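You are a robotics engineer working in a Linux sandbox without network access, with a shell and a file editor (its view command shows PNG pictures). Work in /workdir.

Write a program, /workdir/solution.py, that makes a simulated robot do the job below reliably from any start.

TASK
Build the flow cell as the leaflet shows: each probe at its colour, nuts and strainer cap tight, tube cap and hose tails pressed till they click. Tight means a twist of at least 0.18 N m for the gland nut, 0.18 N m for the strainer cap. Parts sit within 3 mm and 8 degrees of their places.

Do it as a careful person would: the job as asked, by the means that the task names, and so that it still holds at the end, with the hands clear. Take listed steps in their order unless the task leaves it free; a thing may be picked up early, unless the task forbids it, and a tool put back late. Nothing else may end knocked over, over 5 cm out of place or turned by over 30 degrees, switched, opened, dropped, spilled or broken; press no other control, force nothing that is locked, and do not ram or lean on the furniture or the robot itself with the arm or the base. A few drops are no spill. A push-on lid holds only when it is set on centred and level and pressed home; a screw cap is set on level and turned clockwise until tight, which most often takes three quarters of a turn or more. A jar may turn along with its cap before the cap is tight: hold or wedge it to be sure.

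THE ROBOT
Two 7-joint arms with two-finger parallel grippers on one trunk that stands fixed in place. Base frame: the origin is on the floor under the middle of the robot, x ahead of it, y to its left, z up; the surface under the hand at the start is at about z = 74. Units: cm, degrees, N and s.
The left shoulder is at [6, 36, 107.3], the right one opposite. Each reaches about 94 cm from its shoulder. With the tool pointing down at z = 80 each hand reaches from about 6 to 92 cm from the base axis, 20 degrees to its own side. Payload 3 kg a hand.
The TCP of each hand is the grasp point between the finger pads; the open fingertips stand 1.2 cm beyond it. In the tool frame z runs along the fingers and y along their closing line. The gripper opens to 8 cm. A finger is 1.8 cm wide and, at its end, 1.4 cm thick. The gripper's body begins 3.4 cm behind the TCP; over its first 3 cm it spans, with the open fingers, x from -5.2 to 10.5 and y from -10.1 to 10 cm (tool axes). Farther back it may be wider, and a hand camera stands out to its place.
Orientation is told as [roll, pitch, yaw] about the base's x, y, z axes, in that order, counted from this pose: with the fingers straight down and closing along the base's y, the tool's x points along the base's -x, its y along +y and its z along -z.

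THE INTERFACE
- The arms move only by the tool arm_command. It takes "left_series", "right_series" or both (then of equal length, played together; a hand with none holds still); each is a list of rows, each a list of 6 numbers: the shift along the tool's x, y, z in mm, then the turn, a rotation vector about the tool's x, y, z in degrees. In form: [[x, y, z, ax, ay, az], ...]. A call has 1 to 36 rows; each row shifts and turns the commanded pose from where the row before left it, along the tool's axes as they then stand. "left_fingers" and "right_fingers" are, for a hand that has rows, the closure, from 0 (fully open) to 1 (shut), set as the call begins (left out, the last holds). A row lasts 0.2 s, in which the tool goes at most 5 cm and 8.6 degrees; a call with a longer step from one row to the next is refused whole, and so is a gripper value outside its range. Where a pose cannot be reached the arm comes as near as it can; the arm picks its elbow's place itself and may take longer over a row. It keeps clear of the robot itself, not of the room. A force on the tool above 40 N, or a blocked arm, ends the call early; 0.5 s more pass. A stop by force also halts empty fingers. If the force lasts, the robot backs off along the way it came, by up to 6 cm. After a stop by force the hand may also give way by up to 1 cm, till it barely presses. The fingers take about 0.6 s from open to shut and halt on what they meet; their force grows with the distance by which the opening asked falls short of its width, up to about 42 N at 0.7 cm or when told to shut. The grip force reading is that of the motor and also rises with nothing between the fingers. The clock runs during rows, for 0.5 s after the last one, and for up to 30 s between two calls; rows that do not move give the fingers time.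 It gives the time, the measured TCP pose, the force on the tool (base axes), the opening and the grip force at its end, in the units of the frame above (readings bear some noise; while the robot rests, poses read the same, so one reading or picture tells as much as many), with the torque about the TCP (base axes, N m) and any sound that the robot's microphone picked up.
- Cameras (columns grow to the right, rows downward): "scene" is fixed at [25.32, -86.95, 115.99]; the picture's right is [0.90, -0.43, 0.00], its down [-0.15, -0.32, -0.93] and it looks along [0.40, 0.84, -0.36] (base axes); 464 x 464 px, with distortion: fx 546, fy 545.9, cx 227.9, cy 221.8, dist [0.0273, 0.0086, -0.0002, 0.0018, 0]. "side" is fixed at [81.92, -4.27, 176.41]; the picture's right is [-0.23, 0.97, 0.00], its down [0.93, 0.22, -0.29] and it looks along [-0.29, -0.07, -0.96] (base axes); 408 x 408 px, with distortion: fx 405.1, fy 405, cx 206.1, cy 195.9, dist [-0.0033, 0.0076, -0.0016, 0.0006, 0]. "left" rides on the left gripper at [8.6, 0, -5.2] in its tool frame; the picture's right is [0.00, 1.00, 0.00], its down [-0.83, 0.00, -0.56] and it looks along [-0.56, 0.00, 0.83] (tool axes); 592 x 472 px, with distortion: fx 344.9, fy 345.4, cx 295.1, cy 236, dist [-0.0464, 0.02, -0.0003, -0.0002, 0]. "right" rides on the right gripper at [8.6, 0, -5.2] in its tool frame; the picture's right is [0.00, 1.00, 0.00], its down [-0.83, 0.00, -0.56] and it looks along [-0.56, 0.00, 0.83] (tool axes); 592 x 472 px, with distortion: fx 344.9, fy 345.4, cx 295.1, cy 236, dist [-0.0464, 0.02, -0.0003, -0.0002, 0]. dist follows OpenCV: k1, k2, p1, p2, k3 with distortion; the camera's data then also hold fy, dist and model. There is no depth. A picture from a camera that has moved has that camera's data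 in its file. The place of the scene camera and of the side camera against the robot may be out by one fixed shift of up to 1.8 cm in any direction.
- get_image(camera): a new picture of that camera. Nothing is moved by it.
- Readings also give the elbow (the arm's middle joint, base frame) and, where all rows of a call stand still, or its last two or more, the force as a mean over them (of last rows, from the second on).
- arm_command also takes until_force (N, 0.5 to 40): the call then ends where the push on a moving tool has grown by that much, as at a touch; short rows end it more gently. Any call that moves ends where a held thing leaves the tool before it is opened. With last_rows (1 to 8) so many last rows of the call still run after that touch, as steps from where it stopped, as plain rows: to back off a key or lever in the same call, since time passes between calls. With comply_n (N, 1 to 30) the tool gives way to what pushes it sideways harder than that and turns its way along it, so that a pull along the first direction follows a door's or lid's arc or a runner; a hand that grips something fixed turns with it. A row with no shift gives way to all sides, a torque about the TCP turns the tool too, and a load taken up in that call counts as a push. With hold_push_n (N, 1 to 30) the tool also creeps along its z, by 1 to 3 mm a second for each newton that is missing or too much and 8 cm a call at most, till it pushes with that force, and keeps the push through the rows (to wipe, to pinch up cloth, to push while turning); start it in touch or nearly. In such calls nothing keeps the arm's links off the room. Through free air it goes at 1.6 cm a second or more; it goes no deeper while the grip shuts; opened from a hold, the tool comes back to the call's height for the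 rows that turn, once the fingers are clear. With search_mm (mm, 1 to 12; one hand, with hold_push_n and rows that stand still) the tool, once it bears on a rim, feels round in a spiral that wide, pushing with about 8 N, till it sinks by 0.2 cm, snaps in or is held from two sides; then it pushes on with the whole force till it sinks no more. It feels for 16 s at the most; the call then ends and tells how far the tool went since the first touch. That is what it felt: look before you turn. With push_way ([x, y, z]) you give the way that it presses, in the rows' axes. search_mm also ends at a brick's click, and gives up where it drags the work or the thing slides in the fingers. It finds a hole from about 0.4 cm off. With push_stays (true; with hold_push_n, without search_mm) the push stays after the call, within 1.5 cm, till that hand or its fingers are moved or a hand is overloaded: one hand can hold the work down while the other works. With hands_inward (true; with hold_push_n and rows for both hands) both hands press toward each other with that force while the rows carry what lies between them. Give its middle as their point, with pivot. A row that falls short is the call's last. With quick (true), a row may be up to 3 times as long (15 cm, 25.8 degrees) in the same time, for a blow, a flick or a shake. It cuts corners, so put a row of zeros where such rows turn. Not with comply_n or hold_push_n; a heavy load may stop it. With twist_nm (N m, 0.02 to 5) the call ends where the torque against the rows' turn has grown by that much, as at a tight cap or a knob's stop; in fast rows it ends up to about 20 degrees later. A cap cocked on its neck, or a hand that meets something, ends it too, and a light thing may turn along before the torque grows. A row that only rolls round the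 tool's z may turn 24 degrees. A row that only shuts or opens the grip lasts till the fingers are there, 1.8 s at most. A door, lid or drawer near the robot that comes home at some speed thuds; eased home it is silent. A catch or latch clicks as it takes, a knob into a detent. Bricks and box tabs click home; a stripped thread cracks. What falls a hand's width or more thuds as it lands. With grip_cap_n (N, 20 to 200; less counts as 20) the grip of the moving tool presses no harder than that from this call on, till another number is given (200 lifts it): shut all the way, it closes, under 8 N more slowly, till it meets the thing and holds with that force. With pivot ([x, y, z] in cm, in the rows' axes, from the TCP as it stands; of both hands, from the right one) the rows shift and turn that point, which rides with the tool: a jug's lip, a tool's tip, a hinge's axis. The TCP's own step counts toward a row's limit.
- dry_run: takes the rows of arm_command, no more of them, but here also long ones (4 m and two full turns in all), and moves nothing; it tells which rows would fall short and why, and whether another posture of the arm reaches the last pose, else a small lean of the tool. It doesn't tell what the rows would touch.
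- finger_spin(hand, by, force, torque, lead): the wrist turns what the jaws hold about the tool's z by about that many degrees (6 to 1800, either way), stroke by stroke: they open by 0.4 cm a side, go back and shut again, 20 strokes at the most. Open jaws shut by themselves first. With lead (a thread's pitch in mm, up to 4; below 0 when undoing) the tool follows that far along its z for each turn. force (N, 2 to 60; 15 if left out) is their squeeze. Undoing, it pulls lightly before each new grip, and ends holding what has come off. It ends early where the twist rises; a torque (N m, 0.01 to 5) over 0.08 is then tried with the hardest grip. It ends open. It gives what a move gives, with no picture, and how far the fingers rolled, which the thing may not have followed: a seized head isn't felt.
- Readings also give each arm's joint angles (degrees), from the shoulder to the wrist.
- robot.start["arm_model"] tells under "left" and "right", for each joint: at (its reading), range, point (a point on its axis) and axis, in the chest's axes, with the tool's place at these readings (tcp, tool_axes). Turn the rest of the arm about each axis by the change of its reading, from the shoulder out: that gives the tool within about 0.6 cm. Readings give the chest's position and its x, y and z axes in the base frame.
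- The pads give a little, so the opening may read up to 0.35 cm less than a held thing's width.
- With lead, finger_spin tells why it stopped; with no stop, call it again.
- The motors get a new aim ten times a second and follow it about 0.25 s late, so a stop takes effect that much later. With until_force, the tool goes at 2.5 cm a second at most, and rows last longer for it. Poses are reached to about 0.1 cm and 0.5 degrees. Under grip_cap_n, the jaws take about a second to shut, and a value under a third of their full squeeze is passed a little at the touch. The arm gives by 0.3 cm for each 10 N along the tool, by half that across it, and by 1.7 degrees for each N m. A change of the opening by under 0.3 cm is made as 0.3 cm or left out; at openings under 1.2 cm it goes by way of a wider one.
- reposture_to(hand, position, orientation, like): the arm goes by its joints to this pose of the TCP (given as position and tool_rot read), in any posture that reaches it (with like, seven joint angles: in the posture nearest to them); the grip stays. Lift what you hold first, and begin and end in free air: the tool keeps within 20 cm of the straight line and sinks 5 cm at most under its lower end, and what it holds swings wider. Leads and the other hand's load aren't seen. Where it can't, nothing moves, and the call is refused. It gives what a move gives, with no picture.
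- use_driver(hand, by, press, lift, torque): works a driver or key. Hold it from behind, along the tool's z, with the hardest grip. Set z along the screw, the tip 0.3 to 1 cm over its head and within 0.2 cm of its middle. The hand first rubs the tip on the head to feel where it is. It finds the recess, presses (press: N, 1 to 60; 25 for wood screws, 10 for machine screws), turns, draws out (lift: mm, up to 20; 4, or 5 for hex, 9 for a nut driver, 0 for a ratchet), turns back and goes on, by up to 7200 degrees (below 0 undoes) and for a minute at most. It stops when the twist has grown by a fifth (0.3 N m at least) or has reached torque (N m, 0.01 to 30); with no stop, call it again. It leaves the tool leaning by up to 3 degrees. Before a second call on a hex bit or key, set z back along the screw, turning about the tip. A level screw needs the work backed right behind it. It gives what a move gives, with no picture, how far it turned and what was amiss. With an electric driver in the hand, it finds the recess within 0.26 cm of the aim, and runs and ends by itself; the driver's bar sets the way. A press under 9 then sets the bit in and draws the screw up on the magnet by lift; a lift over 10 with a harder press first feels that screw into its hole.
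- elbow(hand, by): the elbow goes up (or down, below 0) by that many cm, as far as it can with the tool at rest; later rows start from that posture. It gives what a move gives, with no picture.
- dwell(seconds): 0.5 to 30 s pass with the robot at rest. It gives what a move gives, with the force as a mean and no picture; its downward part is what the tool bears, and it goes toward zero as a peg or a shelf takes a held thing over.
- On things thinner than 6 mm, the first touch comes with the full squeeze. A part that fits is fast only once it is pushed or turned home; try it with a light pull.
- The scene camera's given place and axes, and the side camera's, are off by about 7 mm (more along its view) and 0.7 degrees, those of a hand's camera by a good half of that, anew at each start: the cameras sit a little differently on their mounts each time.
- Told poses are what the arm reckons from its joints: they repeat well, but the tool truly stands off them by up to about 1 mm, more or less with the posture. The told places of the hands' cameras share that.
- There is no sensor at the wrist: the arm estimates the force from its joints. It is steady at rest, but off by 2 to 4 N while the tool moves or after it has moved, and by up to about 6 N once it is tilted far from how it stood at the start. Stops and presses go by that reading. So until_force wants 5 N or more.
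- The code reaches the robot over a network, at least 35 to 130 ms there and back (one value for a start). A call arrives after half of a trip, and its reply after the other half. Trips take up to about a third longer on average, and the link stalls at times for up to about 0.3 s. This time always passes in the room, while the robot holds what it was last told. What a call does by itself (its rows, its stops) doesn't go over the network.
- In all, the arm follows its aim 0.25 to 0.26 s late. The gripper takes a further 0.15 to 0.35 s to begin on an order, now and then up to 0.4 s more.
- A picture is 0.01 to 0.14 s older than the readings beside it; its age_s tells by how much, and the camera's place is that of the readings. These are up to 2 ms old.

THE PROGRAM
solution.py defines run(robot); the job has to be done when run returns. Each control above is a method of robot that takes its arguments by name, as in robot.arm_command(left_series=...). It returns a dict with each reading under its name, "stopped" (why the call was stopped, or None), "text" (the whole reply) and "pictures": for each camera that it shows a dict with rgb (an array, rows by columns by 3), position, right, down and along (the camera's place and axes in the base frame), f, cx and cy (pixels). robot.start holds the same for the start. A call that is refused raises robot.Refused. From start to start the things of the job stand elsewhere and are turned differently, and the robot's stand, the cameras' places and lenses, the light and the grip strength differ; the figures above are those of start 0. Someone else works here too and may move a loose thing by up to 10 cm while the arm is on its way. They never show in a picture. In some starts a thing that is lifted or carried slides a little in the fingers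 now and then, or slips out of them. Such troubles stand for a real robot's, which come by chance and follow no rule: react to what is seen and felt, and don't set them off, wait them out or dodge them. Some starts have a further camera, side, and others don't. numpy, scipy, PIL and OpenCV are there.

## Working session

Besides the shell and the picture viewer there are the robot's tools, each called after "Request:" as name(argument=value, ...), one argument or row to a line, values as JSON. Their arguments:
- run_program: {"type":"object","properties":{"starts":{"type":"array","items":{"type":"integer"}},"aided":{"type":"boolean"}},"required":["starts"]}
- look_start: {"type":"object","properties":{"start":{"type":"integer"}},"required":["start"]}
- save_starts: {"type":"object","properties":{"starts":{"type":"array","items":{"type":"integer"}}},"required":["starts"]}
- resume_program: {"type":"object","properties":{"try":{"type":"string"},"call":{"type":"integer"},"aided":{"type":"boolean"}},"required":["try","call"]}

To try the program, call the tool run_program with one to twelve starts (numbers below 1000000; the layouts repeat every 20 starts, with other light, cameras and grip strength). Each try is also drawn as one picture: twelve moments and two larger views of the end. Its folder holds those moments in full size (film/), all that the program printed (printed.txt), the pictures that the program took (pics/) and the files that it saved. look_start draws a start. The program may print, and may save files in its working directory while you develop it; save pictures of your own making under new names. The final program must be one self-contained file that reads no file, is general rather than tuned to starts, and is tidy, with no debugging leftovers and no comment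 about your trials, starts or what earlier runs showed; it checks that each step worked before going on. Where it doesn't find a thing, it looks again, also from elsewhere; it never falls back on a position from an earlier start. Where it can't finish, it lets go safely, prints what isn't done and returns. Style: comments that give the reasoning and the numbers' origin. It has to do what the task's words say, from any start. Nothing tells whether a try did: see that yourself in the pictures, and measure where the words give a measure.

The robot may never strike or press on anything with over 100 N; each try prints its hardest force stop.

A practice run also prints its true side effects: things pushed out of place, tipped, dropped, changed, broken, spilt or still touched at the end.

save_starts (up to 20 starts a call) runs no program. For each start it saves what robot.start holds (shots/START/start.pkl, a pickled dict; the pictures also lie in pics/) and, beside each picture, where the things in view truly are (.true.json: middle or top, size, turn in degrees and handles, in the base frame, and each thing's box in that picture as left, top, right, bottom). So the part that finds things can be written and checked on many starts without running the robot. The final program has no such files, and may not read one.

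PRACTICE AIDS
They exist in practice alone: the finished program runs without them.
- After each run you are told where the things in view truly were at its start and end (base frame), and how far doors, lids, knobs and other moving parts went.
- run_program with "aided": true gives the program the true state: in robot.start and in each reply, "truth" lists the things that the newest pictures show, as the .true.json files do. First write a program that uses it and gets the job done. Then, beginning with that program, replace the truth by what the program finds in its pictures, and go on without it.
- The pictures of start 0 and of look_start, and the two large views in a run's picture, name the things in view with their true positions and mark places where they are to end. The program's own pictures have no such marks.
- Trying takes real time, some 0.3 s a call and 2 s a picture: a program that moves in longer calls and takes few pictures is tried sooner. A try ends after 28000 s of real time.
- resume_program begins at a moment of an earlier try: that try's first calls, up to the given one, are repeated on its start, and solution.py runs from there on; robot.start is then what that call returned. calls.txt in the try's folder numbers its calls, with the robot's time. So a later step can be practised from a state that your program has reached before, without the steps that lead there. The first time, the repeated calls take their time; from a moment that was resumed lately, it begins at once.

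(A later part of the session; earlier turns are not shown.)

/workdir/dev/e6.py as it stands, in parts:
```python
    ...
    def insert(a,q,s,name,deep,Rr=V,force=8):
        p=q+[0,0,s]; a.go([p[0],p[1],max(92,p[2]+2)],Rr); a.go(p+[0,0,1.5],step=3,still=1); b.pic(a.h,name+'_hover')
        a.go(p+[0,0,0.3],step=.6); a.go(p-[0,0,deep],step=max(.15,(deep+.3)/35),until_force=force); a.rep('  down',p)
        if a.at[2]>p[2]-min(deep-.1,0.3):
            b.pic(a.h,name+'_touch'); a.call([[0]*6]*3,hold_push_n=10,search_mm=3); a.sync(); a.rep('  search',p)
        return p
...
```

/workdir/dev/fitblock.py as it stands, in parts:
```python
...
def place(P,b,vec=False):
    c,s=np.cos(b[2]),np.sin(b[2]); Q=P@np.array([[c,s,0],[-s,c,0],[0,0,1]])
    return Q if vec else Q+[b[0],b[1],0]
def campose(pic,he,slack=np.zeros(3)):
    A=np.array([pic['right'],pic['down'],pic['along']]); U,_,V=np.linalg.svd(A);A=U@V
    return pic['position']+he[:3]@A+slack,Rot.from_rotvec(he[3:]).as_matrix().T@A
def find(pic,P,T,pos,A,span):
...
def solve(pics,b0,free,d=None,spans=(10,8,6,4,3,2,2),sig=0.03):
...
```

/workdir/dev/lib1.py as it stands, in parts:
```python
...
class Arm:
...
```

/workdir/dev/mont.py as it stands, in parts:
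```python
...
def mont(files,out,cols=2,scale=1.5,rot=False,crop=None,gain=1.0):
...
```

View /workdir/v/m.png

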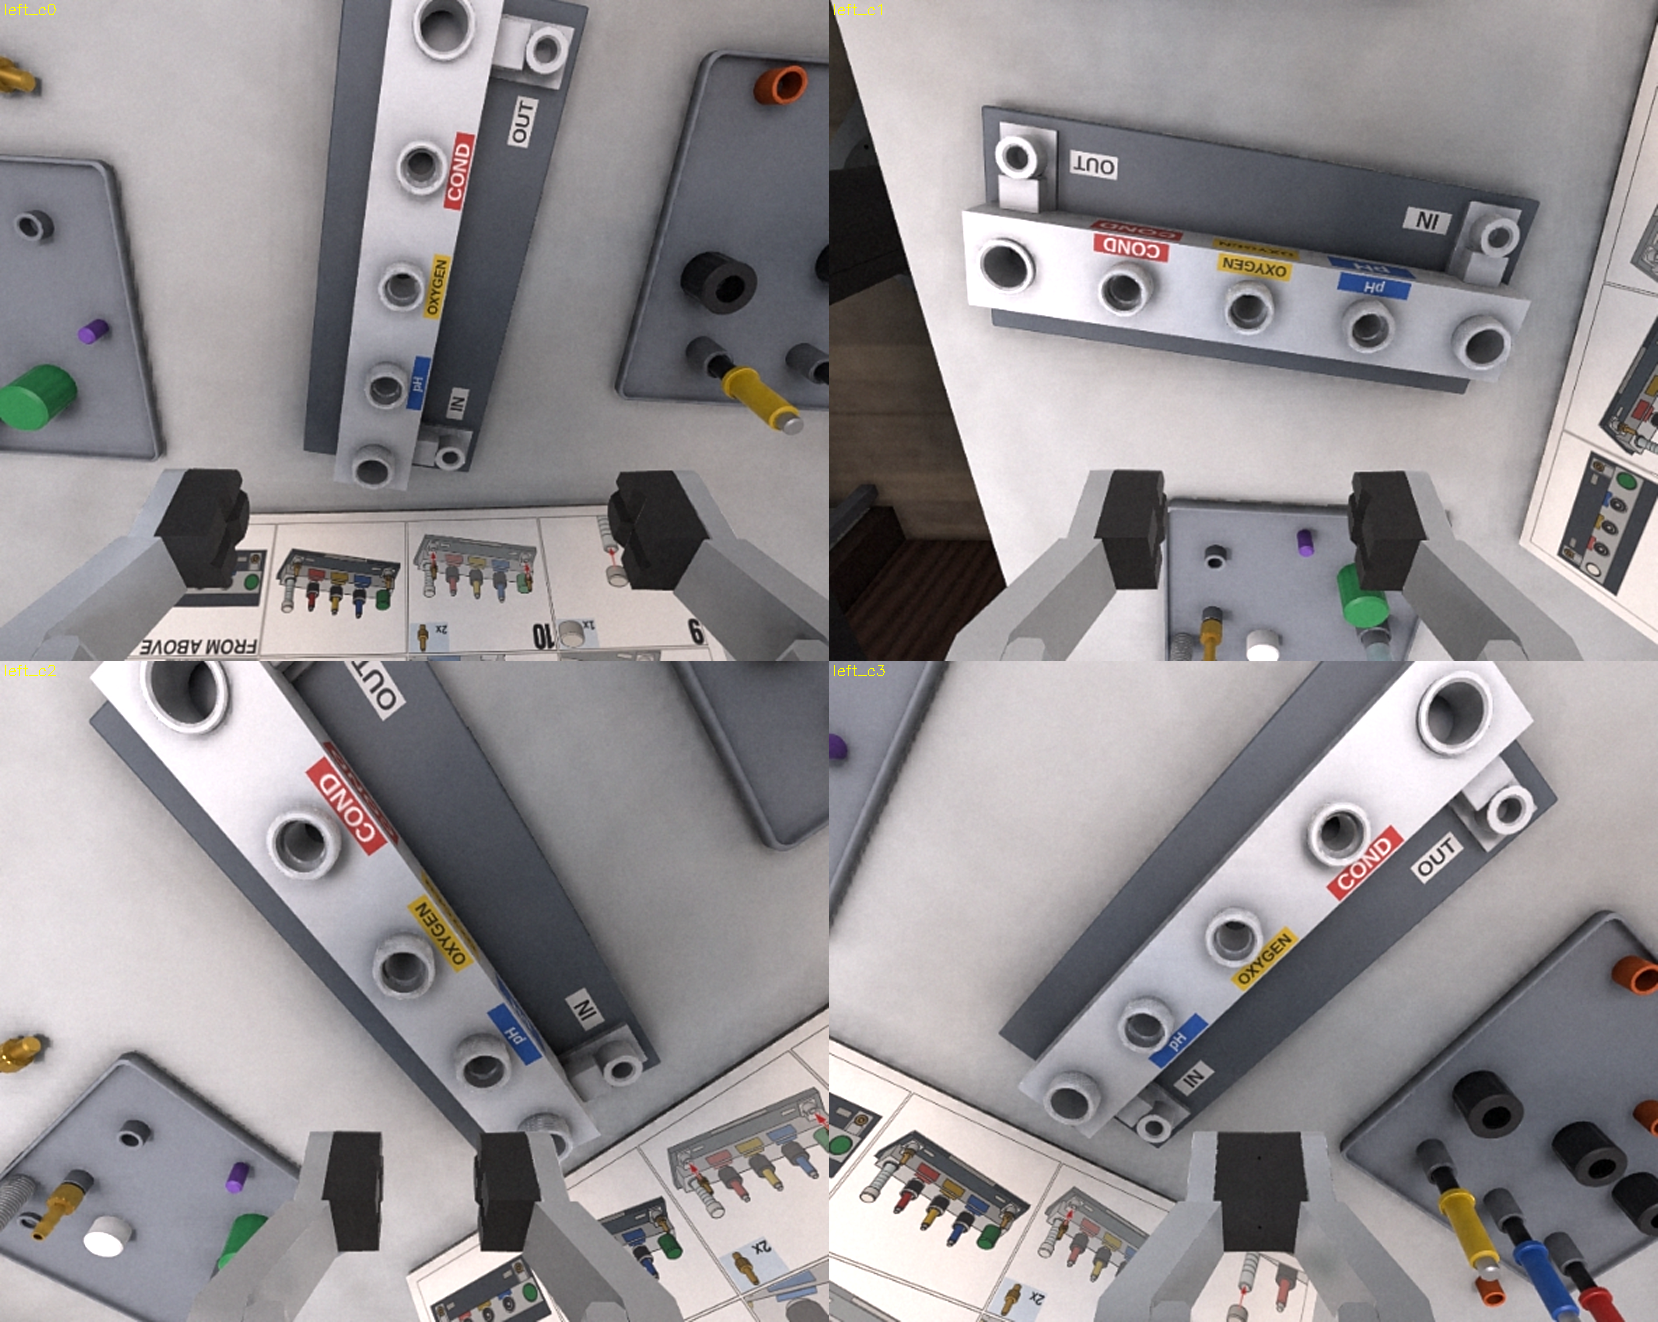

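```bash
mkdir -p /workdir/src && cd /workdir && cat > src/10_head.py <<'EOF'
"""Builds the flow cell in the order of its leaflet.

All lengths are cm. A pose is a 4 x 4 matrix. The hand cameras find the things
by fitting outlines of their known shapes to edges in the pictures; a height
map of the bench tells which grasps are free; touch finishes each insertion.
The sizes of the parts, the block and the hand were measured from pictures.
"""
from dataclasses import dataclass, field
from functools import lru_cache

import cv2
import numpy as np
from scipy.spatial.transform import Rotation

TABLE = 74.0
X, Y, Z = np.eye(3)
SIDE = {"left": 1, "right": -1}
FINGERS_DOWN = np.diag([-1.0, 1.0, -1.0])


class Failed(Exception):
    """A step did not work; the message says what was seen or felt."""


# ---------------------------------------------------------------- geometry

def norm(v):
    return float(np.linalg.norm(v))


def unit(v):
    v = np.asarray(v, float)
    return v / np.maximum(np.linalg.norm(v, axis=-1, keepdims=True), 1e-9)


def turn(axis, degrees=1.0):
    return Rotation.from_rotvec(np.multiply(axis, degrees), degrees=True).as_matrix()


def frame(place=(0, 0, 0), axes=np.eye(3)):
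    pose = np.eye(4)
    pose[:3, :3], pose[:3, 3] = axes, place
    return pose


def flat(x, y, yaw, z=0.0):
    return frame((x, y, z), turn(Z, yaw))


def shifted(pose, by):
    return frame(pose[:3, 3] + by, pose[:3, :3])


def raised(pose, by):
    return shifted(pose, by * Z)


def inverse(pose):
    return frame(-pose[:3, :3].T @ pose[:3, 3], pose[:3, :3].T)


def moved(pose, points):
    return np.asarray(points, float) @ pose[:3, :3].T + pose[:3, 3]


def along(foot, axis):
    """The pose of a round part: its z runs from the foot up its axis."""
    axis = unit(axis)
    across = unit(np.cross(Z if abs(axis[2]) < 0.7 else Y, axis))
    return frame(foot, np.column_stack([across, np.cross(axis, across), axis]))


def angle_between(a, b):
    return float(np.degrees(np.arccos(np.clip(unit(a) @ unit(b), -1, 1))))


def wrapped(degrees):
    return (degrees + 180) % 360 - 180


def grid(*ranges):
    return np.stack(np.meshgrid(*ranges, indexing="ij"), -1).reshape(-1, len(ranges))


def spaced(low, high, step):
    return np.linspace(low, high, int(round((high - low) / step)) + 1)


EOF
cat > src/20_view.py <<'EOF'
# ------------------------------------------------------ pictures and edges

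def hue_mark(rgb):
    """Channel weights that answer to this colour and not at all to greys."""
    return unit(np.array(rgb, float) - np.mean(rgb))


# An edge is looked for in a weighted sum of the channels, its "mark".
MARKS = {
    "light": np.ones(3) / 3, "either": np.ones(3) / 3,
    "orange": hue_mark((150, 62, 25)), "red": hue_mark((140, 30, 32)),
    "yellow": hue_mark((170, 140, 25)), "brass": hue_mark((150, 105, 30)),
    "green": hue_mark((25, 105, 50)), "blue": hue_mark((35, 75, 160)),
    "purple": hue_mark((85, 40, 125)), "cyan": 2 * hue_mark((130, 155, 165)),
}
# The hand camera in the tool frame, as told; Arm.mount holds the true place.
TOLD_MOUNT = frame((8.656, 0, -5.237), np.array(
    [[0, 1, 0], [-0.82694, 0, -0.56230], [-0.56230, 0, 0.82694]]).T)
# Corners of a finger in the tool frame; y counts from the pad's face.
FINGER_HULL = np.array([(x, y, z) for x in (-1.15, 1.15) for y, z in (
    (-0.1, 1.35), (1.55, 1.35), (-0.1, -1.0), (0.9, -3.4), (3.2, -3.4))])


class View:
    """One picture of a hand camera, with the lens and the colour cast taken out."""

    def __init__(self, picture, mount, gap):
        self.focal = np.array([picture["f"], picture["fy"]], np.float32)
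        self.centre = np.array([picture["cx"], picture["cy"]], np.float32)
        lens = np.array([[picture["f"], 0, picture["cx"]],
                         [0, picture["fy"], picture["cy"]], [0, 0, 1]])
        self.size = picture["rgb"].shape[1::-1]
        maps = cv2.initUndistortRectifyMap(
            lens, np.array(picture["dist"]), None, lens, self.size, cv2.CV_32FC1)
        rgb = cv2.remap(picture["rgb"].astype(np.float32), *maps, cv2.INTER_CUBIC,
                        borderMode=cv2.BORDER_REPLICATE)
        # Most of any picture is grey bench, so its median colour is the cast.
        coarse = cv2.resize(rgb, None, fx=0.125, fy=0.125, interpolation=cv2.INTER_AREA) + 1
        coarse = coarse[coarse.mean(2) >= np.median(coarse.mean(2))]
        self.rgb = rgb / np.median(coarse / coarse.mean(1, keepdims=True), axis=0)
        self.soft = cv2.GaussianBlur(self.rgb, (0, 0), 0.7)
        self.light = cv2.GaussianBlur(self.rgb.mean(2), (0, 0), 3)
        # Slopes (grey levels a pixel) count from 3 % of the brightness, plus the grain.
        grain = np.median(abs(np.diff(self.soft.mean(2), axis=1)))
        self.faint = 0.03 * self.light + 1.5 * grain
        axes = np.column_stack([picture["right"], picture["down"], picture["along"]])
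        told = frame(picture["position"], Rotation.from_matrix(axes).as_matrix())
        self.tool, self.gap, self.slopes = told @ inverse(TOLD_MOUNT), gap, {}
        self.set_mount(mount)

    def set_mount(self, mount):
        self.mount, self.pose = mount, self.tool @ mount
        self.eye, self.to_camera = self.pose[:3, 3], inverse(self.pose)
        self.free = np.zeros(self.size[::-1], np.uint8)
        self.free[4:-4, 4:-4] = 1
        for side in (1, -1):
            finger = (FINGER_HULL + Y * self.gap / 2) * (1, side, 1)
            self.paint(self.free, moved(self.tool, finger), 0)
        self.slopes.clear()

    def lens(self, in_camera):
        return in_camera[..., :2] / np.maximum(in_camera[..., 2:], 0.5) * self.focal + self.centre

    def project(self, points):
        return self.lens(moved(self.to_camera, points))

    def paint(self, image, corners, value):
        """Fills the picture of a convex body, as far as it is before the camera."""
        hull = cv2.convexHull(np.clip(self.project(corners), -2e4, 2e4).astype(np.int32))
        cv2.fillConvexPoly(image, hull, value)

    def at_height(self, pixel, z):
        ray = self.pose[:3, :3] @ np.append((pixel - self.centre) / self.focal, 1)
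        return self.eye + ray * (z - self.eye[2]) / min(ray[2], -0.05)

    @staticmethod
    def sample(image, pixels, how=cv2.INTER_LINEAR):
        flat_pixels = np.float32(pixels).reshape(-1, pixels.shape[-2], 2)
        values = cv2.remap(image, flat_pixels, None, how)
        return values.reshape(pixels.shape[:-1] + image.shape[2:])

    def sees(self, points):
        return self.sample(self.free, self.project(points), cv2.INTER_NEAREST) > 0

    def colour(self, points):
        """The median colour at those of the points that are in view, or None."""
        points = points[self.sees(points)]
        if len(points) < 3:
            return None
        return np.median(self.sample(self.soft, self.project(points)), axis=0)

    def slope(self, mark, blur):
        """The mark's gradient, squashed so that every clear edge has length 1."""
        if (mark, blur) not in self.slopes:
            image = cv2.GaussianBlur(self.rgb @ np.float32(MARKS[mark]), (0, 0), blur)
            slope = np.dstack(np.gradient(image)[::-1])
            size = np.sqrt((slope ** 2).sum(2) + (self.faint / blur) ** 2)
            self.slopes[mark, blur] = np.float32(slope * (self.free / size)[..., None])
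        return self.slopes[mark, blur]

    def nearest_edges(self, pixels, normals, mark, span):
        """Offset along each normal to the best edge within span pixels, and its clearness."""
        steps = np.arange(-span - 1, span + 1.01, 0.5)
        line = pixels[:, None] + steps[:, None] * normals[:, None]
        aside = (normals[:, ::-1] * (1, -1))[:, None]
        profile = sum(self.sample(self.soft, line + k * aside) for k in (-1, 0, 1)) @ MARKS[mark] / 3
        rise, steps = profile[:, 2:] - profile[:, :-2], steps[1:-1]
        if mark == "either":
            rise = abs(rise)
        before, here, after = rise[:, :-2], rise[:, 1:-1], rise[:, 2:]
        faint = self.sample(self.faint, pixels)[:, None] + 0.1
        clear = np.where((here > before) & (here >= after) & (here > 0),
                         here ** 2 / (here ** 2 + faint ** 2), 0)
        pick = np.arange(len(pixels)), np.argmax(
            clear * np.sqrt(abs(here)) * np.exp(-0.5 * (steps[1:-1] / span) ** 2), axis=1)
        bend = np.minimum(before[pick] - 2 * here[pick] + after[pick], -1e-6)
        offset = steps[1:-1][pick[1]] + np.clip(0.25 * (before - after)[pick] / bend, -0.5, 0.5)
        return offset, clear[pick]


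# An outline is a function of the eye's place in a thing's own frame. It gives a list of
# (mark, points, normals); each normal stands on the plane through the eye and the edge
# and points to the side where the mark is higher.

def edge_normals(eye, points, tangents, brighter):
    normals = unit(np.cross(tangents, points - eye))
    return normals * np.where((normals * brighter).sum(1) < 0, -1, 1)[:, None]


def straight(start, end, brighter, step=0.5):
    """Points, tangents and bright sides along a line, short of its corners."""
    start, end = np.array(start, float), np.array(end, float)
    count = max(2, int(norm(end - start) / step))
    points = start + (np.arange(count) + 1)[:, None] / (count + 1) * (end - start)
    return points, np.tile(end - start, (count, 1)), np.tile(np.array(brighter, float), (count, 1))


def rectangle(centre, half_x, half_y, inside, step=0.5):
    """The sides of a level rectangle; inside is 1 for a bright one and -1 for a dark one."""
    sides = []
    for out, run in ((half_x * X, half_y * Y), (half_y * Y, half_x * X)):
        sides += [straight(centre + k * out - run, centre + k * out + run, -k * inside * out, step)
                  for k in (1, -1)]
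    return sides


def ring(centre, radius, inside, step=0.25):
    angles = np.linspace(0, 2 * np.pi, max(12, int(2 * np.pi * radius / step)), endpoint=False)
    out = np.column_stack([np.cos(angles), np.sin(angles), 0 * angles])
    return centre + radius * out, np.cross(Z, out), -inside * out


def joined(pieces):
    return tuple(np.vstack(part) for part in zip(*pieces))


def box_entry(eye, points, low, high):
    """How far toward each point (1 = there) the sight line enters the box; inf if never."""
    way = np.where(abs(points - eye) < 1e-9, 1e-9, points - eye)
    a, b = (np.array(low) - eye) / way, (np.array(high) - eye) / way
    entry, leave = np.minimum(a, b).max(1), np.maximum(a, b).min(1)
    return np.where(entry < leave, entry, np.inf)


def drum_entry(eye, points, low, high, radius):
    """The same for a cylinder round the z axis."""
    way = np.where(abs(points - eye) < 1e-9, 1e-9, points - eye)
    square = (way[:, :2] ** 2).sum(1)
    middle = -(way[:, :2] @ eye[:2]) / square
    half = middle ** 2 - (eye[:2] @ eye[:2] - radius ** 2) / square
    root = np.sqrt(np.maximum(half, 0))
    a, b = (low - eye[2]) / way[:, 2], (high - eye[2]) / way[:, 2]
    entry = np.maximum(middle - root, np.minimum(a, b))
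    leave = np.minimum(middle + root, np.maximum(a, b))
    return np.where((entry < leave) & (leave > 0), entry, np.inf)


def traced(outline, in_camera):
    """An outline as the camera has it: (mark, points, normals in the picture)."""
    return [(mark, points, unit((normals @ in_camera[:3, :3].T)[:, :2]))
            for mark, points, normals in outline(inverse(in_camera)[:3, 3]) if len(points)]


def sweep(views, outline, pose, shifts, blur):
    """Edge agreement of a thing at each of the shifts from its pose."""
    score = np.zeros(len(shifts))
    for view in views:
        in_camera = view.to_camera @ pose
        steps = np.float32(shifts @ view.pose[:3, :3])[:, None]
        for mark, points, normals in traced(outline, in_camera):
            pixels = view.lens(np.float32(moved(in_camera, points)) + steps)
            slope = view.sample(view.slope(mark, blur), pixels, cv2.INTER_NEAREST)
            agree = np.einsum("ijk,jk->ij", slope, np.float32(normals))
            score += (abs(agree) - 0.25 if mark == "either" else agree).sum(1)
    return score


@dataclass
class Fit:
    values: np.ndarray
    found: float      # edge points that lie on an edge of the picture
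    seen: float       # edge points that should

    @property
    def share(self):
        return self.found / max(self.seen, 1)

    @property
    def evidence(self):
        """Found points speak for a pose, missing ones against it."""
        return self.found - 0.4 * self.seen


def fit_edges(sights, start, leeway, spans):
    """Gauss-Newton fit of outlines to edges, searching less widely in each round.

    A sight is (view, outline, pose in the camera as a function of the values, masked);
    leeway is how far each value is expected to be from its start. One more unknown
    takes up the amount by which blur makes bright areas grow.
    """
    start, leeway = np.append(start, 0.0), np.append(leeway, 0.2)
    values = start.copy()
    nudges = 1e-3 * np.eye(len(start) - 1)
    for span in spans:
        slopes, offsets, clears = [], [], []
        for view, outline, pose_of, masked in sights:
            poses = [pose_of(values[:-1] + nudge) for nudge in (0, *nudges)]
            for mark, points, normals in traced(outline, poses[0]):
                pixels = view.lens(np.array([moved(pose, points) for pose in poses]))
                keep = view.sample(view.free, pixels[0], cv2.INTER_NEAREST) >= masked
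                if keep.any():
                    pixels, normals = pixels[:, keep], normals[keep]
                    grow = float(mark == "light")
                    offset, clear = view.nearest_edges(
                        pixels[0] + grow * values[-1] * normals, normals, mark, span)
                    slope = ((pixels[1:] - pixels[0]) * normals).sum(2).T / 1e-3
                    slopes.append(np.column_stack([slope, np.full(len(slope), grow)]))
                    offsets.append(offset)
                    clears.append(clear)
        if not slopes:
            return Fit(values[:-1], 0, 0)
        slope, offset, clear = np.vstack(slopes), np.hstack(offsets), np.hstack(clears)
        step, scatter = 0 * values, max(0.5, span / 4)
        for _ in range(5):
            # Cauchy weights; neighbouring points err alike, so four count as one.
            weight = clear / (scatter ** 2 + (offset - slope @ step) ** 2) / 4
            step = np.linalg.solve(slope.T * weight @ slope + np.diag(leeway ** -2.0),
                                   slope.T @ (weight * offset) + (start - values) / leeway ** 2)
        values += step
    return Fit(values[:-1], float(clear @ np.exp(-0.5 * (offset - slope @ step) ** 2)), len(clear))


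def fit_pose(views, outline, pose_of, start, leeway, spans):
    """Fits a thing whose pose in the base frame is a function of the values."""
    return fit_edges([(view, outline, lambda v, c=view.to_camera: c @ pose_of(v), True)
                      for view in views], start, leeway, spans)


def search_bench(views, outline, xs, ys, yaws, blur):
    """The (x, y, yaw) at which an outline agrees best with the pictures."""
    middle = np.array([np.mean(xs), np.mean(ys), 0])
    shifts = grid(xs, ys, [0]) - middle
    scores = np.array([sweep(views, outline, flat(*middle[:2], yaw), shifts, blur) for yaw in yaws])
    best_yaw, best_shift = np.unravel_index(scores.argmax(), scores.shape)
    return np.append((middle + shifts[best_shift])[:2], yaws[best_yaw])


EOF
cat > src/30_bench.py <<'EOF'
# ------------------------------------------------- block, trays and leaflet

# The block's frame: x runs toward the OUT end, z is the base frame's.
PLATE = np.array([14.48, 5.98, 75.48])
BAR = (-14.1, -1.4, PLATE[2]), (14.1, 3.4, 78.5)
# Middle of each opening's rim, its bore's radius and its outer radius.
PORTS = {
    "strainer": ((-12, 1, 79.6), 0.95, 1.35), "sight": ((12, 1, 78.78), 1.05, 1.35),
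    0: ((-6, 1, 79.8), 0.89, 1.25), 1: ((0, 1, 79.8), 0.89, 1.25), 2: ((6, 1, 79.8), 0.89, 1.25),
    "in": ((-12, -4, 77.2), 0.53, 0.98), "out": ((12, -4, 77.2), 0.53, 0.98),
}
LABELS = [np.array([x, -0.855, 78.5]) for x in (-6, 0, 6)]


@lru_cache(None)
def block_edges(step):
    """Edges of the block, and for each the way in which its face falls off, if any."""
    bar = joined(rectangle(np.array([0, 1, 78.5]), 14.1, 2.4, 1, step))
    plate = joined(rectangle(PLATE[2] * Z, *PLATE[:2], -1, step))
    marks = [side for label in LABELS for side in rectangle(label, 1.795, 0.445, -1, step)]
    for x in (-8.8, 8.8):
        marks += rectangle(np.array([x, -4, PLATE[2]]), 1.205, 0.555, 1, step)
    marks = joined(marks + [ring(centre, bore, -1, step / 2) for centre, bore, _ in PORTS.values()])
    return (*joined([bar, plate, marks]), np.vstack([-bar[2], plate[2], 0 * marks[2]]))


def block_outline(eye, step=0.5, posts=()):
    """posts are (x, y, top, radius) of fitted parts, which hide what is behind them."""
    points, tangents, brighter, falls = block_edges(step)
    # An edge above a wall that faces the eye has too little contrast.
    keep = ((eye - points) * falls).sum(1) <= 0
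    keep &= box_entry(eye, points, *BAR) > 0.995
    for x, y, top, radius in [*posts, *((*centre, outer) for centre, _, outer in PORTS.values())]:
        keep &= drum_entry(eye - (x, y, 0), points - (x, y, 0), TABLE, top, radius) > 0.995
    return [("light", points[keep], edge_normals(eye, points, tangents, brighter)[keep])]


def find_block(views):
    """(x, y, yaw) of the block, anywhere on the bench between the trays."""
    rough = search_bench(views, lambda eye: block_outline(eye, 2.0), spaced(46, 78, 0.5),
                         spaced(-26, 26, 0.5), np.arange(-180, 180, 4), 2.5)
    return fit_pose(views, block_outline, lambda v: flat(*v), rough, (1, 1, 4), (8, 6, 4, 3))


def label_colours(views, block):
    """The colour of the label at each of the three probe ports."""
    names = ("blue", "yellow", "red")
    votes = np.zeros((3, 3))
    for view in views:
        for port, label in enumerate(LABELS):
            colour = view.colour(moved(block, label + grid(spaced(-1.6, 1.6, 0.2), (-0.3, 0.3), [0])))
            if colour is not None:
                votes[port] += [MARKS[name] @ colour / colour.mean() for name in names]
    return [names[k] for k in votes.argmax(1)]


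PAD = dict(x=0.87, y=0.95, tip=0.98, heel=-0.65, x2=-0.3, y2=0.95, z2=-1.9)


def pad_outline(eye, gap):
    """The borders of the black finger pads, in the tool frame."""
    pieces = []
    for side in (1, -1):
        inner, outer = side * (gap / 2 + 0.3), side * (gap / 2 + PAD["y"])
        pieces += [straight((PAD["x"], outer, PAD["heel"]), (PAD["x"], outer, PAD["tip"]), side * Y, 0.1),
                   straight((PAD["x"], inner, PAD["tip"]), (PAD["x"], outer, PAD["tip"]), Z, 0.1)]
    points, tangents, brighter = joined(pieces)
    return [("light", points, edge_normals(eye, points, tangents, brighter))]


def calibrate(views, block):
    """The camera's true mount and the block's (x, y, yaw), fitted together.

    Seen from several sides the block fixes the mount's turn and its place across the tool;
    the finger pads tie the camera to the very fingers that will hold the parts.
    """
    def mount(v):
        return TOLD_MOUNT @ frame(v[4:7], turn(v[7:10]))

    sights = []
    for view in views:
        sights.append((view, block_outline,
                       lambda v, t=view.tool: inverse(t @ mount(v)) @ flat(*v[:4]), True))
    for view in views:
        if PAD.get("use", True):
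          sights.append((view, lambda eye, gap=view.gap: pad_outline(eye, gap),
                       lambda v: inverse(mount(v)), False))
    fit = fit_edges(sights, [*block, 0, 0, 0, 0, 0, 0, 0], [2, 2, 3, 0.1, 0.5, 0.5, 0.5, 0.7, 0.7, 0.7],
                    (14, 12, 10, 8, 6, 4, 3, 2, 2))
    return mount(fit.values), fit


EOF
cat > dev/prog.py <<'EOF'
"""loads src/*.py into one module P"""
import glob,types,sys,pickle,time,numpy as np,cv2
sys.path.insert(0,'/workdir/dev')
from mont import mont
src=''.join(open(f).read() for f in sorted(glob.glob('/workdir/src/*.py')))
open('/tmp/P.py','w').write(src); sys.path.insert(0,'/tmp'); sys.dont_write_bytecode=True
import P
from P import *
np.set_printoptions(precision=2,suppress=True,linewidth=190)
def load(f): return pickle.load(open(f,'rb'))
def start(s): return load(f'/workdir/data/{s}/start.pk')
def view(f,mount=TOLD_MOUNT):
    d=load(f); h='left' if 'left' in f.split('/')[-1] else 'right' if 'right' in f.split('/')[-1] else None
    if h is None: h=min(('left','right'),key=lambda h:norm(np.array(d['last'][h+'_position'])-d['pic']['position']))
    v=View(d['pic'],mount,d['last'][h+'_finger_gap']); v.truth=d.get('truth'); v.hand=h; return v
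def draw(v,items,scale=1.5,gain=1.2,mask=True):
    im=np.clip(v.rgb[:,:,::-1]*gain,0,255).astype(np.uint8)
    if mask: im[v.free==0]=im[v.free==0]//2+np.uint8([40,0,0])
    im=cv2.resize(im,None,fx=scale,fy=scale,interpolation=cv2.INTER_CUBIC)
    for outline,pose,*c in items:
        ic=v.to_camera@pose
        for mark,pts,n in traced(outline,ic):
            for p in v.lens(moved(ic,pts)):
                if abs(p).max()<5000: cv2.circle(im,tuple((((p+.5)*scale-.5)*16).astype(int)),14,c[0] if c else (0,255,0),-1,cv2.LINE_AA,4)
    return im
EOF
cat > dev/t2.py <<'EOF'
from prog import *
P.PAD['use']=False
out={}
for s in range(20,40):
  b=start(s)['truth'][0]
  for h in SIDE:
    t=time.time(); vs=[view(f'data/{s}/{h}_s3.pkl')]
    f=find_block(vs); t1=time.time()-t
    cs=[view(f'data/{s}/{h}_c{k}.pkl') for k in range(4)]
    t=time.time(); m,g=calibrate(cs,f.values)
    out[s,h]=(m,g.values)
    print(s,h,f'{t1:.1f}s {time.time()-t:.1f}s',np.r_[f.values[:2]-b['centre'][:2],wrapped(f.values[2]-b['yaw'])],f'{f.share:.2f} {f.seen} | {g.share:.2f}',np.r_[g.values[:2]-b['centre'][:2],wrapped(g.values[2]-b['yaw'])],g.values[3:],''.join(c[0] for c in label_colours(cs,flat(*g.values[:3]))))
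pickle.dump(out,open('dev/cal.pkl','wb'))
EOF
PYTHONPATH=dev python3 dev/t2.py
```

```text
Traceback (most recent call last):
  File "/workdir/dev/t2.py", line 1, in <module>
    from prog import *
  File "/workdir/dev/prog.py", line 2, in <module>
    import glob,types,sys,pickle,time,numpy as np,cv2
ModuleNotFoundError: No module named 'cv2'
```

```bash
cd /workdir && echo $PYTHONPATH; python3 dev/t2.py
```

```text
20 left 4.2s 0.1s [0.11 0.35 0.74] 0.60 255 | 0.87 [-0.06  0.1   0.29] [-0.12 -0.05 -0.31 -0.45 -0.48 -0.01  0.01] byr
20 right 4.1s 0.1s [ 0.35 -0.66 -0.07] 0.82 247 | 0.84 [ 0.09 -0.02  0.72] [ 0.13  0.19  0.11 -0.01  0.19  0.78 -0.25] byr
21 left 4.0s 0.1s [-0.32  0.09  0.56] 0.80 358 | 0.90 [-0.05  0.11 -0.15] [-0.04  0.2  -0.   -0.12 -0.37 -0.29  0.58] byr
21 right 4.0s 0.1s [0.33 0.13 0.13] 0.79 372 | 0.81 [-0.05  0.08  0.38] [ 0.01 -0.04 -0.52 -0.12 -0.31  0.19 -0.25] byr
22 left 4.0s 0.1s [-0.13 -0.46 -0.18] 0.72 280 | 0.88 [-0.08 -0.08  0.08] [-0.09  0.01 -0.29  0.73 -0.23  0.23 -0.32] byr
22 right 4.1s 0.1s [-0.53 -0.36 -0.59] 0.70 308 | 0.85 [-0.09  0.03  0.47] [ 0.05  0.16  0.33  0.7  -0.07  0.35 -0.82] byr
23 left 4.1s 0.1s [-0.58 -0.35  0.45] 0.84 383 | 0.85 [-0.08 -0.04 -0.09] [-0.19  0.2   0.17  0.03 -0.18  0.2   0.52] byr
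23 right 4.0s 0.1s [-0.48  0.03  0.23] 0.53 372 | 0.90 [-0.13  0.01  0.09] [-0.07  0.37  0.04 -0.74 -0.38 -0.21 -0.  ] byr
24 left 4.0s 0.1s [ 0.36 -0.42  0.07] 0.88 383 | 0.90 [ 0.04 -0.02 -0.1 ] [-0.22  0.38 -0.26 -0.2   0.23 -0.1   0.11] byr
24 right 4.0s 0.1s [0.44 0.27 0.15] 0.65 370 | 0.91 [ 0.   -0.06  0.58] [-0.15 -0.43 -0.34  0.43  0.34  0.17 -0.31] byr
25 left 4.0s 0.1s [-0.07 -0.31  0.12] 0.87 312 | 0.89 [ 0.08 -0.03  0.14] [ 0.11  0.31 -0.08  0.03 -0.15 -0.06 -0.1 ] byr
25 right 4.0s 0.1s [-0.36 -0.44  0.51] 0.81 303 | 0.85 [-0.   -0.1   0.68] [-0.16  0.25  0.15  0.16 -0.35  0.01 -0.21] byr
26 left 4.0s 0.1s [-0.85  0.37  0.16] 0.88 371 | 0.89 [-0.09  0.02 -0.19] [-0.08 -0.01  0.14  0.6  -0.8  -0.26  0.42] byr
26 right 4.0s 0.1s [-0.98  0.15  0.62] 0.57 370 | 0.85 [-0.17  0.1   0.62] [-0.09 -0.12  0.08 -0.36 -0.73  0.08 -0.23] byr
27 left 4.0s 0.1s [0.15 0.36 0.84] 0.81 354 | 0.89 [ 0.08 -0.    0.86] [-0.1  -0.31  0.13 -0.23  0.15 -0.21 -0.2 ] byr
27 right 3.9s 0.1s [-0.03 -0.02  0.44] 0.67 308 | 0.85 [ 0.04 -0.1  -1.04] [-0.01  0.32 -0.11  0.63 -0.11 -0.69  1.38] byr
28 left 3.9s 0.1s [-0.46  0.84 -0.39] 0.48 342 | 0.87 [-0.06  0.04  0.12] [-0.24 -0.64  0.27 -0.94 -0.29  0.23 -0.4 ] byr
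28 right 3.4s 0.1s [-0.37 -0.22 -0.18] 0.50 316 | 0.88 [-0.05  0.08 -0.18] [-0.08  0.07 -0.04 -0.77 -0.8   0.2   0.07] byr
29 left 3.2s 0.1s [-0.43  0.45 -0.13] 0.87 397 | 0.87 [-0.09  0.08 -0.27] [-0.17 -0.39  0.14  0.4  -0.23  0.1   0.13] byr
29 right 3.3s 0.1s [-0.25  0.38 -0.11] 0.71 360 | 0.82 [-0.21  0.06 -0.59] [-0.05 -0.11 -0.09  0.09  0.09 -0.32  0.32] byr
30 left 3.6s 0.1s [-0.15  0.25  0.28] 0.76 364 | 0.88 [-0.12  0.08  0.54] [-0.07 -0.17  0.09 -0.29 -0.07 -0.02 -0.22] byr
30 right 3.8s 0.1s [-0.2  -0.1   0.82] 0.77 296 | 0.89 [0.08 0.13 0.26] [ 0.03  0.26  0.34  0.52  0.26 -0.08  0.48] byr
31 left 4.0s 0.1s [-0.3   0.22 -0.33] 0.82 311 | 0.90 [0.11 0.15 0.04] [-0.02 -0.11  0.34 -0.11 -0.13  0.42 -0.22] byr
31 right 4.0s 0.1s [ 0.31 -0.07 -0.41] 0.82 256 | 0.86 [ 0.13  0.01 -0.23] [-0.04  0.1  -0.11 -0.29 -0.05  0.04 -0.13] byr
32 left 4.0s 0.1s [-0.03  0.01 -0.41] 0.83 383 | 0.87 [-0.02  0.   -0.97] [ 0.04  0.17 -0.04 -0.23 -0.01 -0.36  0.53] byr
32 right 4.0s 0.1s [-0.19 -0.31  0.24] 0.74 370 | 0.90 [-0.02  0.01  0.12] [-0.12  0.06  0.2   0.67  0.12  0.21  0.12] byr
33 left 4.1s 0.1s [-0.9  -0.23  0.09] 0.81 369 | 0.89 [-0.09  0.06 -0.32] [-0.06  0.28  0.4   0.28 -0.29  0.14  0.44] brr
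33 right 4.0s 0.1s [0.14 0.83 0.45] 0.72 343 | 0.91 [-0.27  0.11  0.01] [ 0.02 -0.31 -0.53  0.22 -0.12 -0.14  0.4 ] byr
34 left 4.1s 0.1s [-0.02 -0.44 -0.06] 0.62 370 | 0.84 [0.11 0.01 0.78] [ 0.05 -0.01 -0.29  0.5  -0.25  0.41 -0.79] byr
34 right 3.9s 0.1s [0.17 0.02 0.22] 0.64 340 | 0.85 [ 0.16 -0.03  0.06] [-0.01 -0.25 -0.17  0.64 -0.13  0.3   0.09] byr
35 left 3.9s 0.1s [-0.06  0.3  -0.52] 0.74 464 | 0.88 [-0.    0.16  0.23] [-0.11 -0.23  0.23 -0.33  0.22  0.46 -0.6 ] byr
35 right 4.2s 0.1s [-0.02  0.11 -0.36] 0.63 370 | 0.89 [0.06 0.18 0.15] [ 0.02 -0.22  0.25 -0.59  0.17  0.39 -0.39] byr
36 left 4.0s 0.1s [ 0.26  0.02 -0.01] 0.73 326 | 0.84 [-0.04 -0.07 -0.15] [ 0.02 -0.01 -0.15  0.06  0.13 -0.34 -0.06] byr
36 right 3.9s 0.1s [ 0.45 -0.04 -1.07] 0.81 287 | 0.86 [-0.07  0.05 -1.01] [ 0.07  0.23 -0.38 -0.56 -0.29 -0.    0.03] byr
37 left 4.1s 0.1s [ 0.38  0.08 -0.24] 0.83 286 | 0.89 [ 0.02 -0.02 -0.66] [ 0.07 -0.11 -0.45  0.07 -0.29 -0.31  0.2 ] byr
37 right 4.1s 0.1s [-0.32 -0.46 -0.07] 0.70 316 | 0.86 [-0.01 -0.05 -0.33] [-0.1   0.33  0.26  0.71  0.08 -0.02  0.35] byr
38 left 4.1s 0.1s [ 0.77 -0.43  0.54] 0.78 348 | 0.90 [ 0.06 -0.05  0.03] [ 0.02 -0.19 -0.47 -0.25  0.17  0.45  0.41] byr
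38 right 4.0s 0.1s [ 0.13 -0.08  0.47] 0.71 371 | 0.91 [ 0.04 -0.09  0.04] [ 0.01  0.28 -0.34 -0.47 -0.52 -0.32  0.25] byr
39 left 4.0s 0.1s [-0.46  0.05  0.22] 0.62 370 | 0.86 [-0.03 -0.02  0.31] [-0.1  -0.04 -0.02  0.89 -0.39  0.01 -0.11] byr
39 right 4.1s 0.1s [-0.46 -0.31 -0.17] 0.90 381 | 0.90 [-0.05 -0.01  0.18] [-0.06 -0.01  0.59  0.38  0.35  0.35 -0.19] byr
```

```bash
cd /workdir && cat > dev/t3.py <<'EOF'
from prog import *
cal=load('dev/cal.pkl')
def line(a,b,br): 
    def o(eye):
        p,t,d=straight(a,b,br,0.1); return [('light',p,edge_normals(eye,p,t,d))]
    return o
a,b,c,e,b2,a2=.87,.95,.98,-.65,.85,-.87
for rnd in range(2):
  R=[]
  for (s,h),(m,v) in cal.items():
    cs=[view(f'data/{s}/{h}_c{k}.pkl',m) for k in range(4)]; S=[]; I=inverse(m)
    for w in cs:
      g=w.gap/2
      for k in(1,-1):
        S+=[(w,line((a,k*(g+b),e+.1),(a,k*(g+b),c-.05),k*Y),lambda v,k=k:I@frame((v[0],k*v[1],0)),False),
            (w,line((a,k*(g+.2),c),(a,k*(g+b),c),Z),lambda v:I@frame((v[0],0,v[2])),False),
            (w,line((a2,k*(g+.2),e),(a2,k*(g+b2),e),-X),lambda v:I@frame((v[5],0,v[3])),False),
            (w,line((a2+.1,k*(g+b2),e),(a-.1,k*(g+b2),e),k*Y),lambda v,k=k:I@frame((0,k*v[4],v[3])),False)]
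    S2=[(w,o,(lambda v,p=p,I=I: I@frame((0,v[6],0),turn(Z,v[7]))@m@p(v)),f) for w,o,p,f in S]
    f=fit_edges(S2,np.zeros(8),[.3]*7+[1.],(8,6,4,3,2,2)); R.append(np.r_[f.values,f.share])
  R=np.array(R); d=np.median(R,0); a,b,c,e,b2,a2=np.array([a,b,c,e,b2,a2])+d[:6]
  print(np.round([a,b,c,e,b2,a2],3),d[6:],R.std(0))
ims=[]
for w in cs:
    g=w.gap/2; it=[]
    for k in(1,-1):
        it+=[(line(*q),w.tool) for q in [((a,k*(g+b),e+.1),(a,k*(g+b),c-.05),k*Y),((a,k*(g+.2),c),(a,k*(g+b),c),Z),((a2,k*(g+.2),e),(a2,k*(g+b2),e),-X),((a2+.1,k*(g+b2),e),(a-.1,k*(g+b2),e),k*Y)]]
    ims.append(draw(w,it,2.5,1.6)[780:])
mont(ims,'v/m.png',1,1)
EOF
python3 dev/t3.py
```

```text
[ 0.92  0.94  0.92 -0.64  0.8  -0.76] [0.01 0.   0.79] [0.05 0.01 0.07 0.08 0.01 0.05 0.02 0.49 0.02]
[ 0.92  0.94  0.91 -0.64  0.8  -0.76] [0.01 0.   0.8 ] [0.05 0.01 0.07 0.08 0.01 0.05 0.02 0.49 0.02]
```

View /workdir/v/m.png

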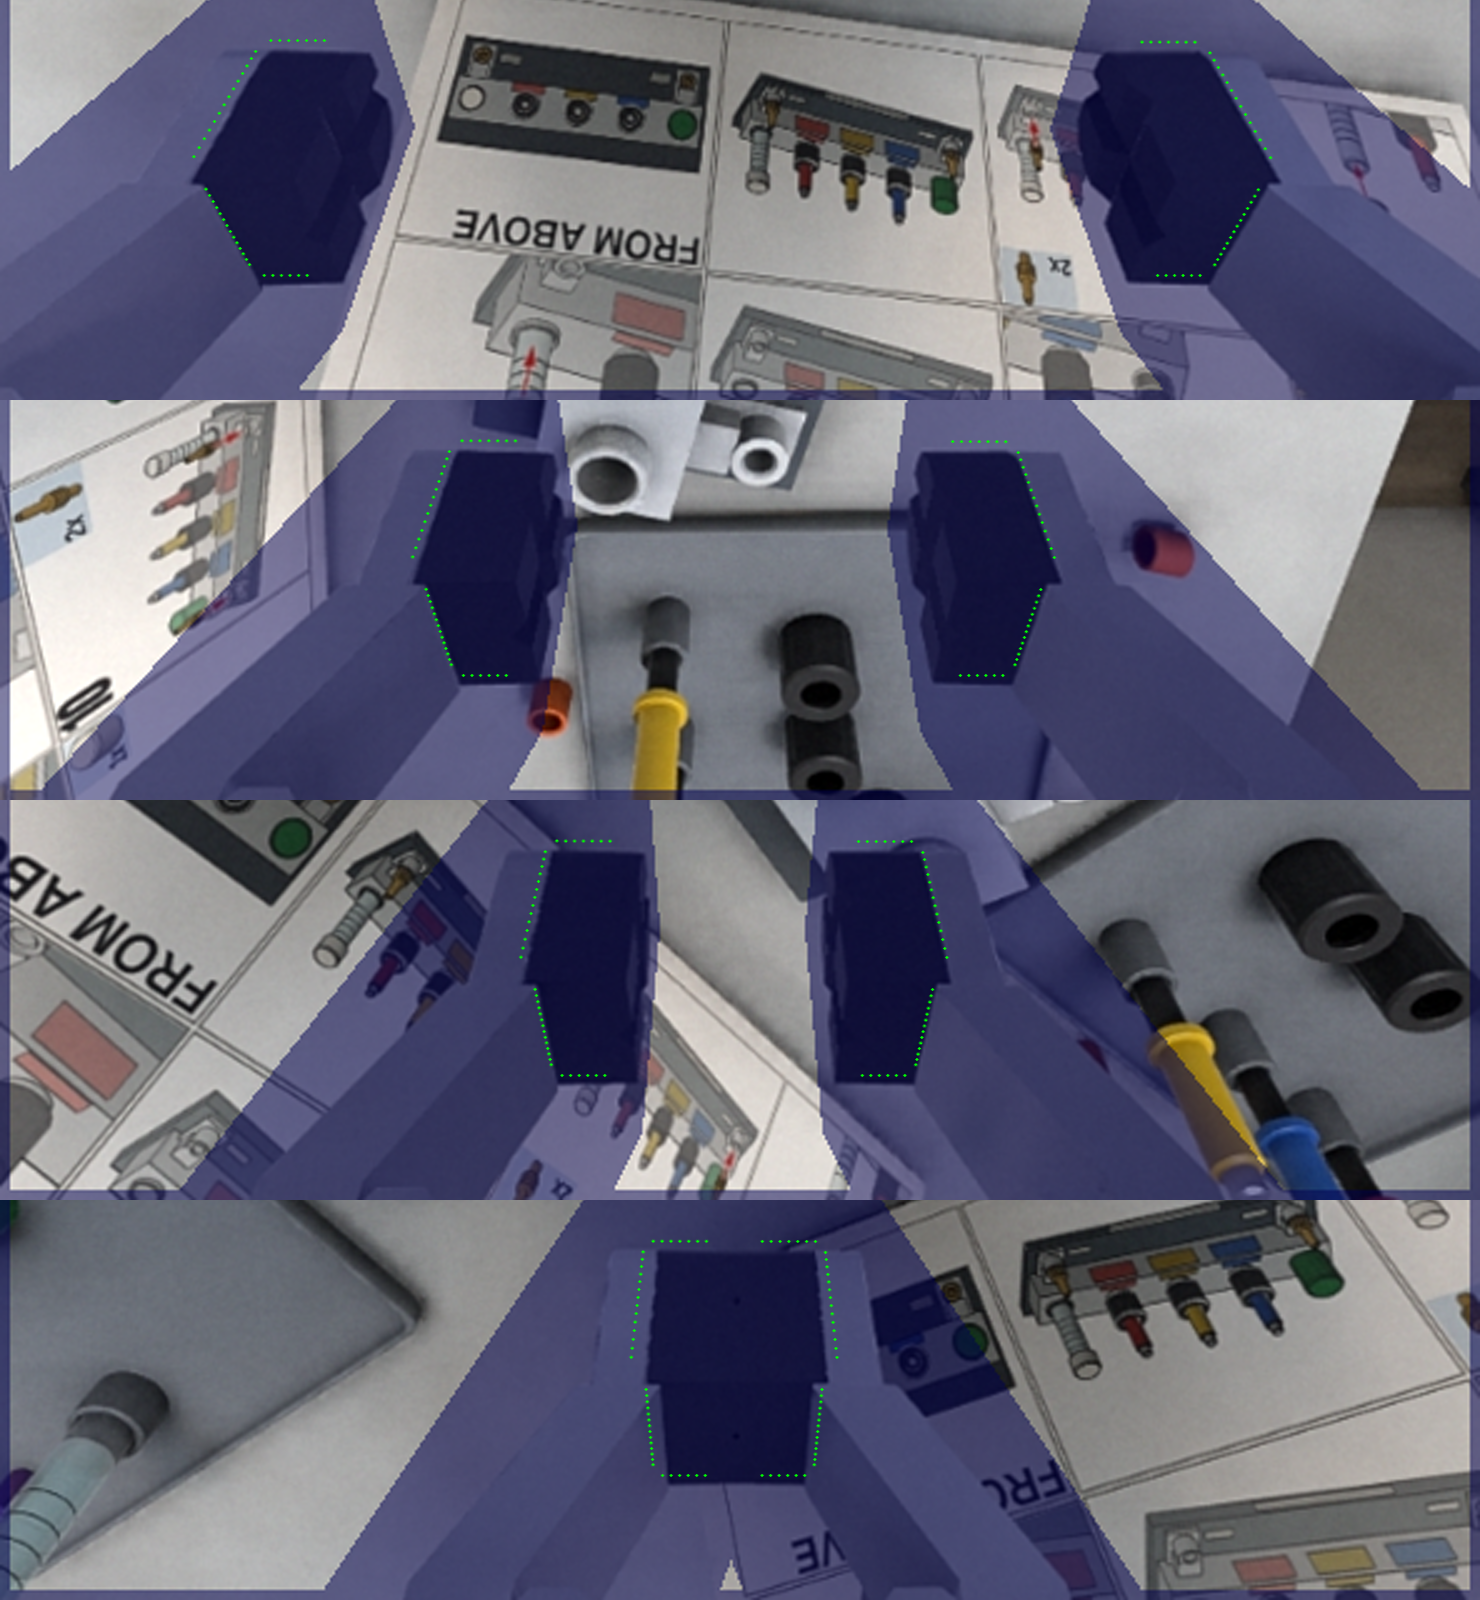

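```bash
cd /workdir && sed -i 's/for k in range(4)\]; S=\[\]/for k in range(3)]; S=[]/' dev/t3.py && python3 dev/t3.py
```

```text
[ 0.92  0.94  0.92 -0.65  0.8  -0.76] [0.01 0.   0.95] [0.05 0.01 0.07 0.08 0.01 0.05 0.02 0.49 0.03]
[ 0.92  0.94  0.92 -0.65  0.8  -0.75] [0.01 0.   0.96] [0.05 0.01 0.07 0.08 0.01 0.05 0.02 0.49 0.02]
```

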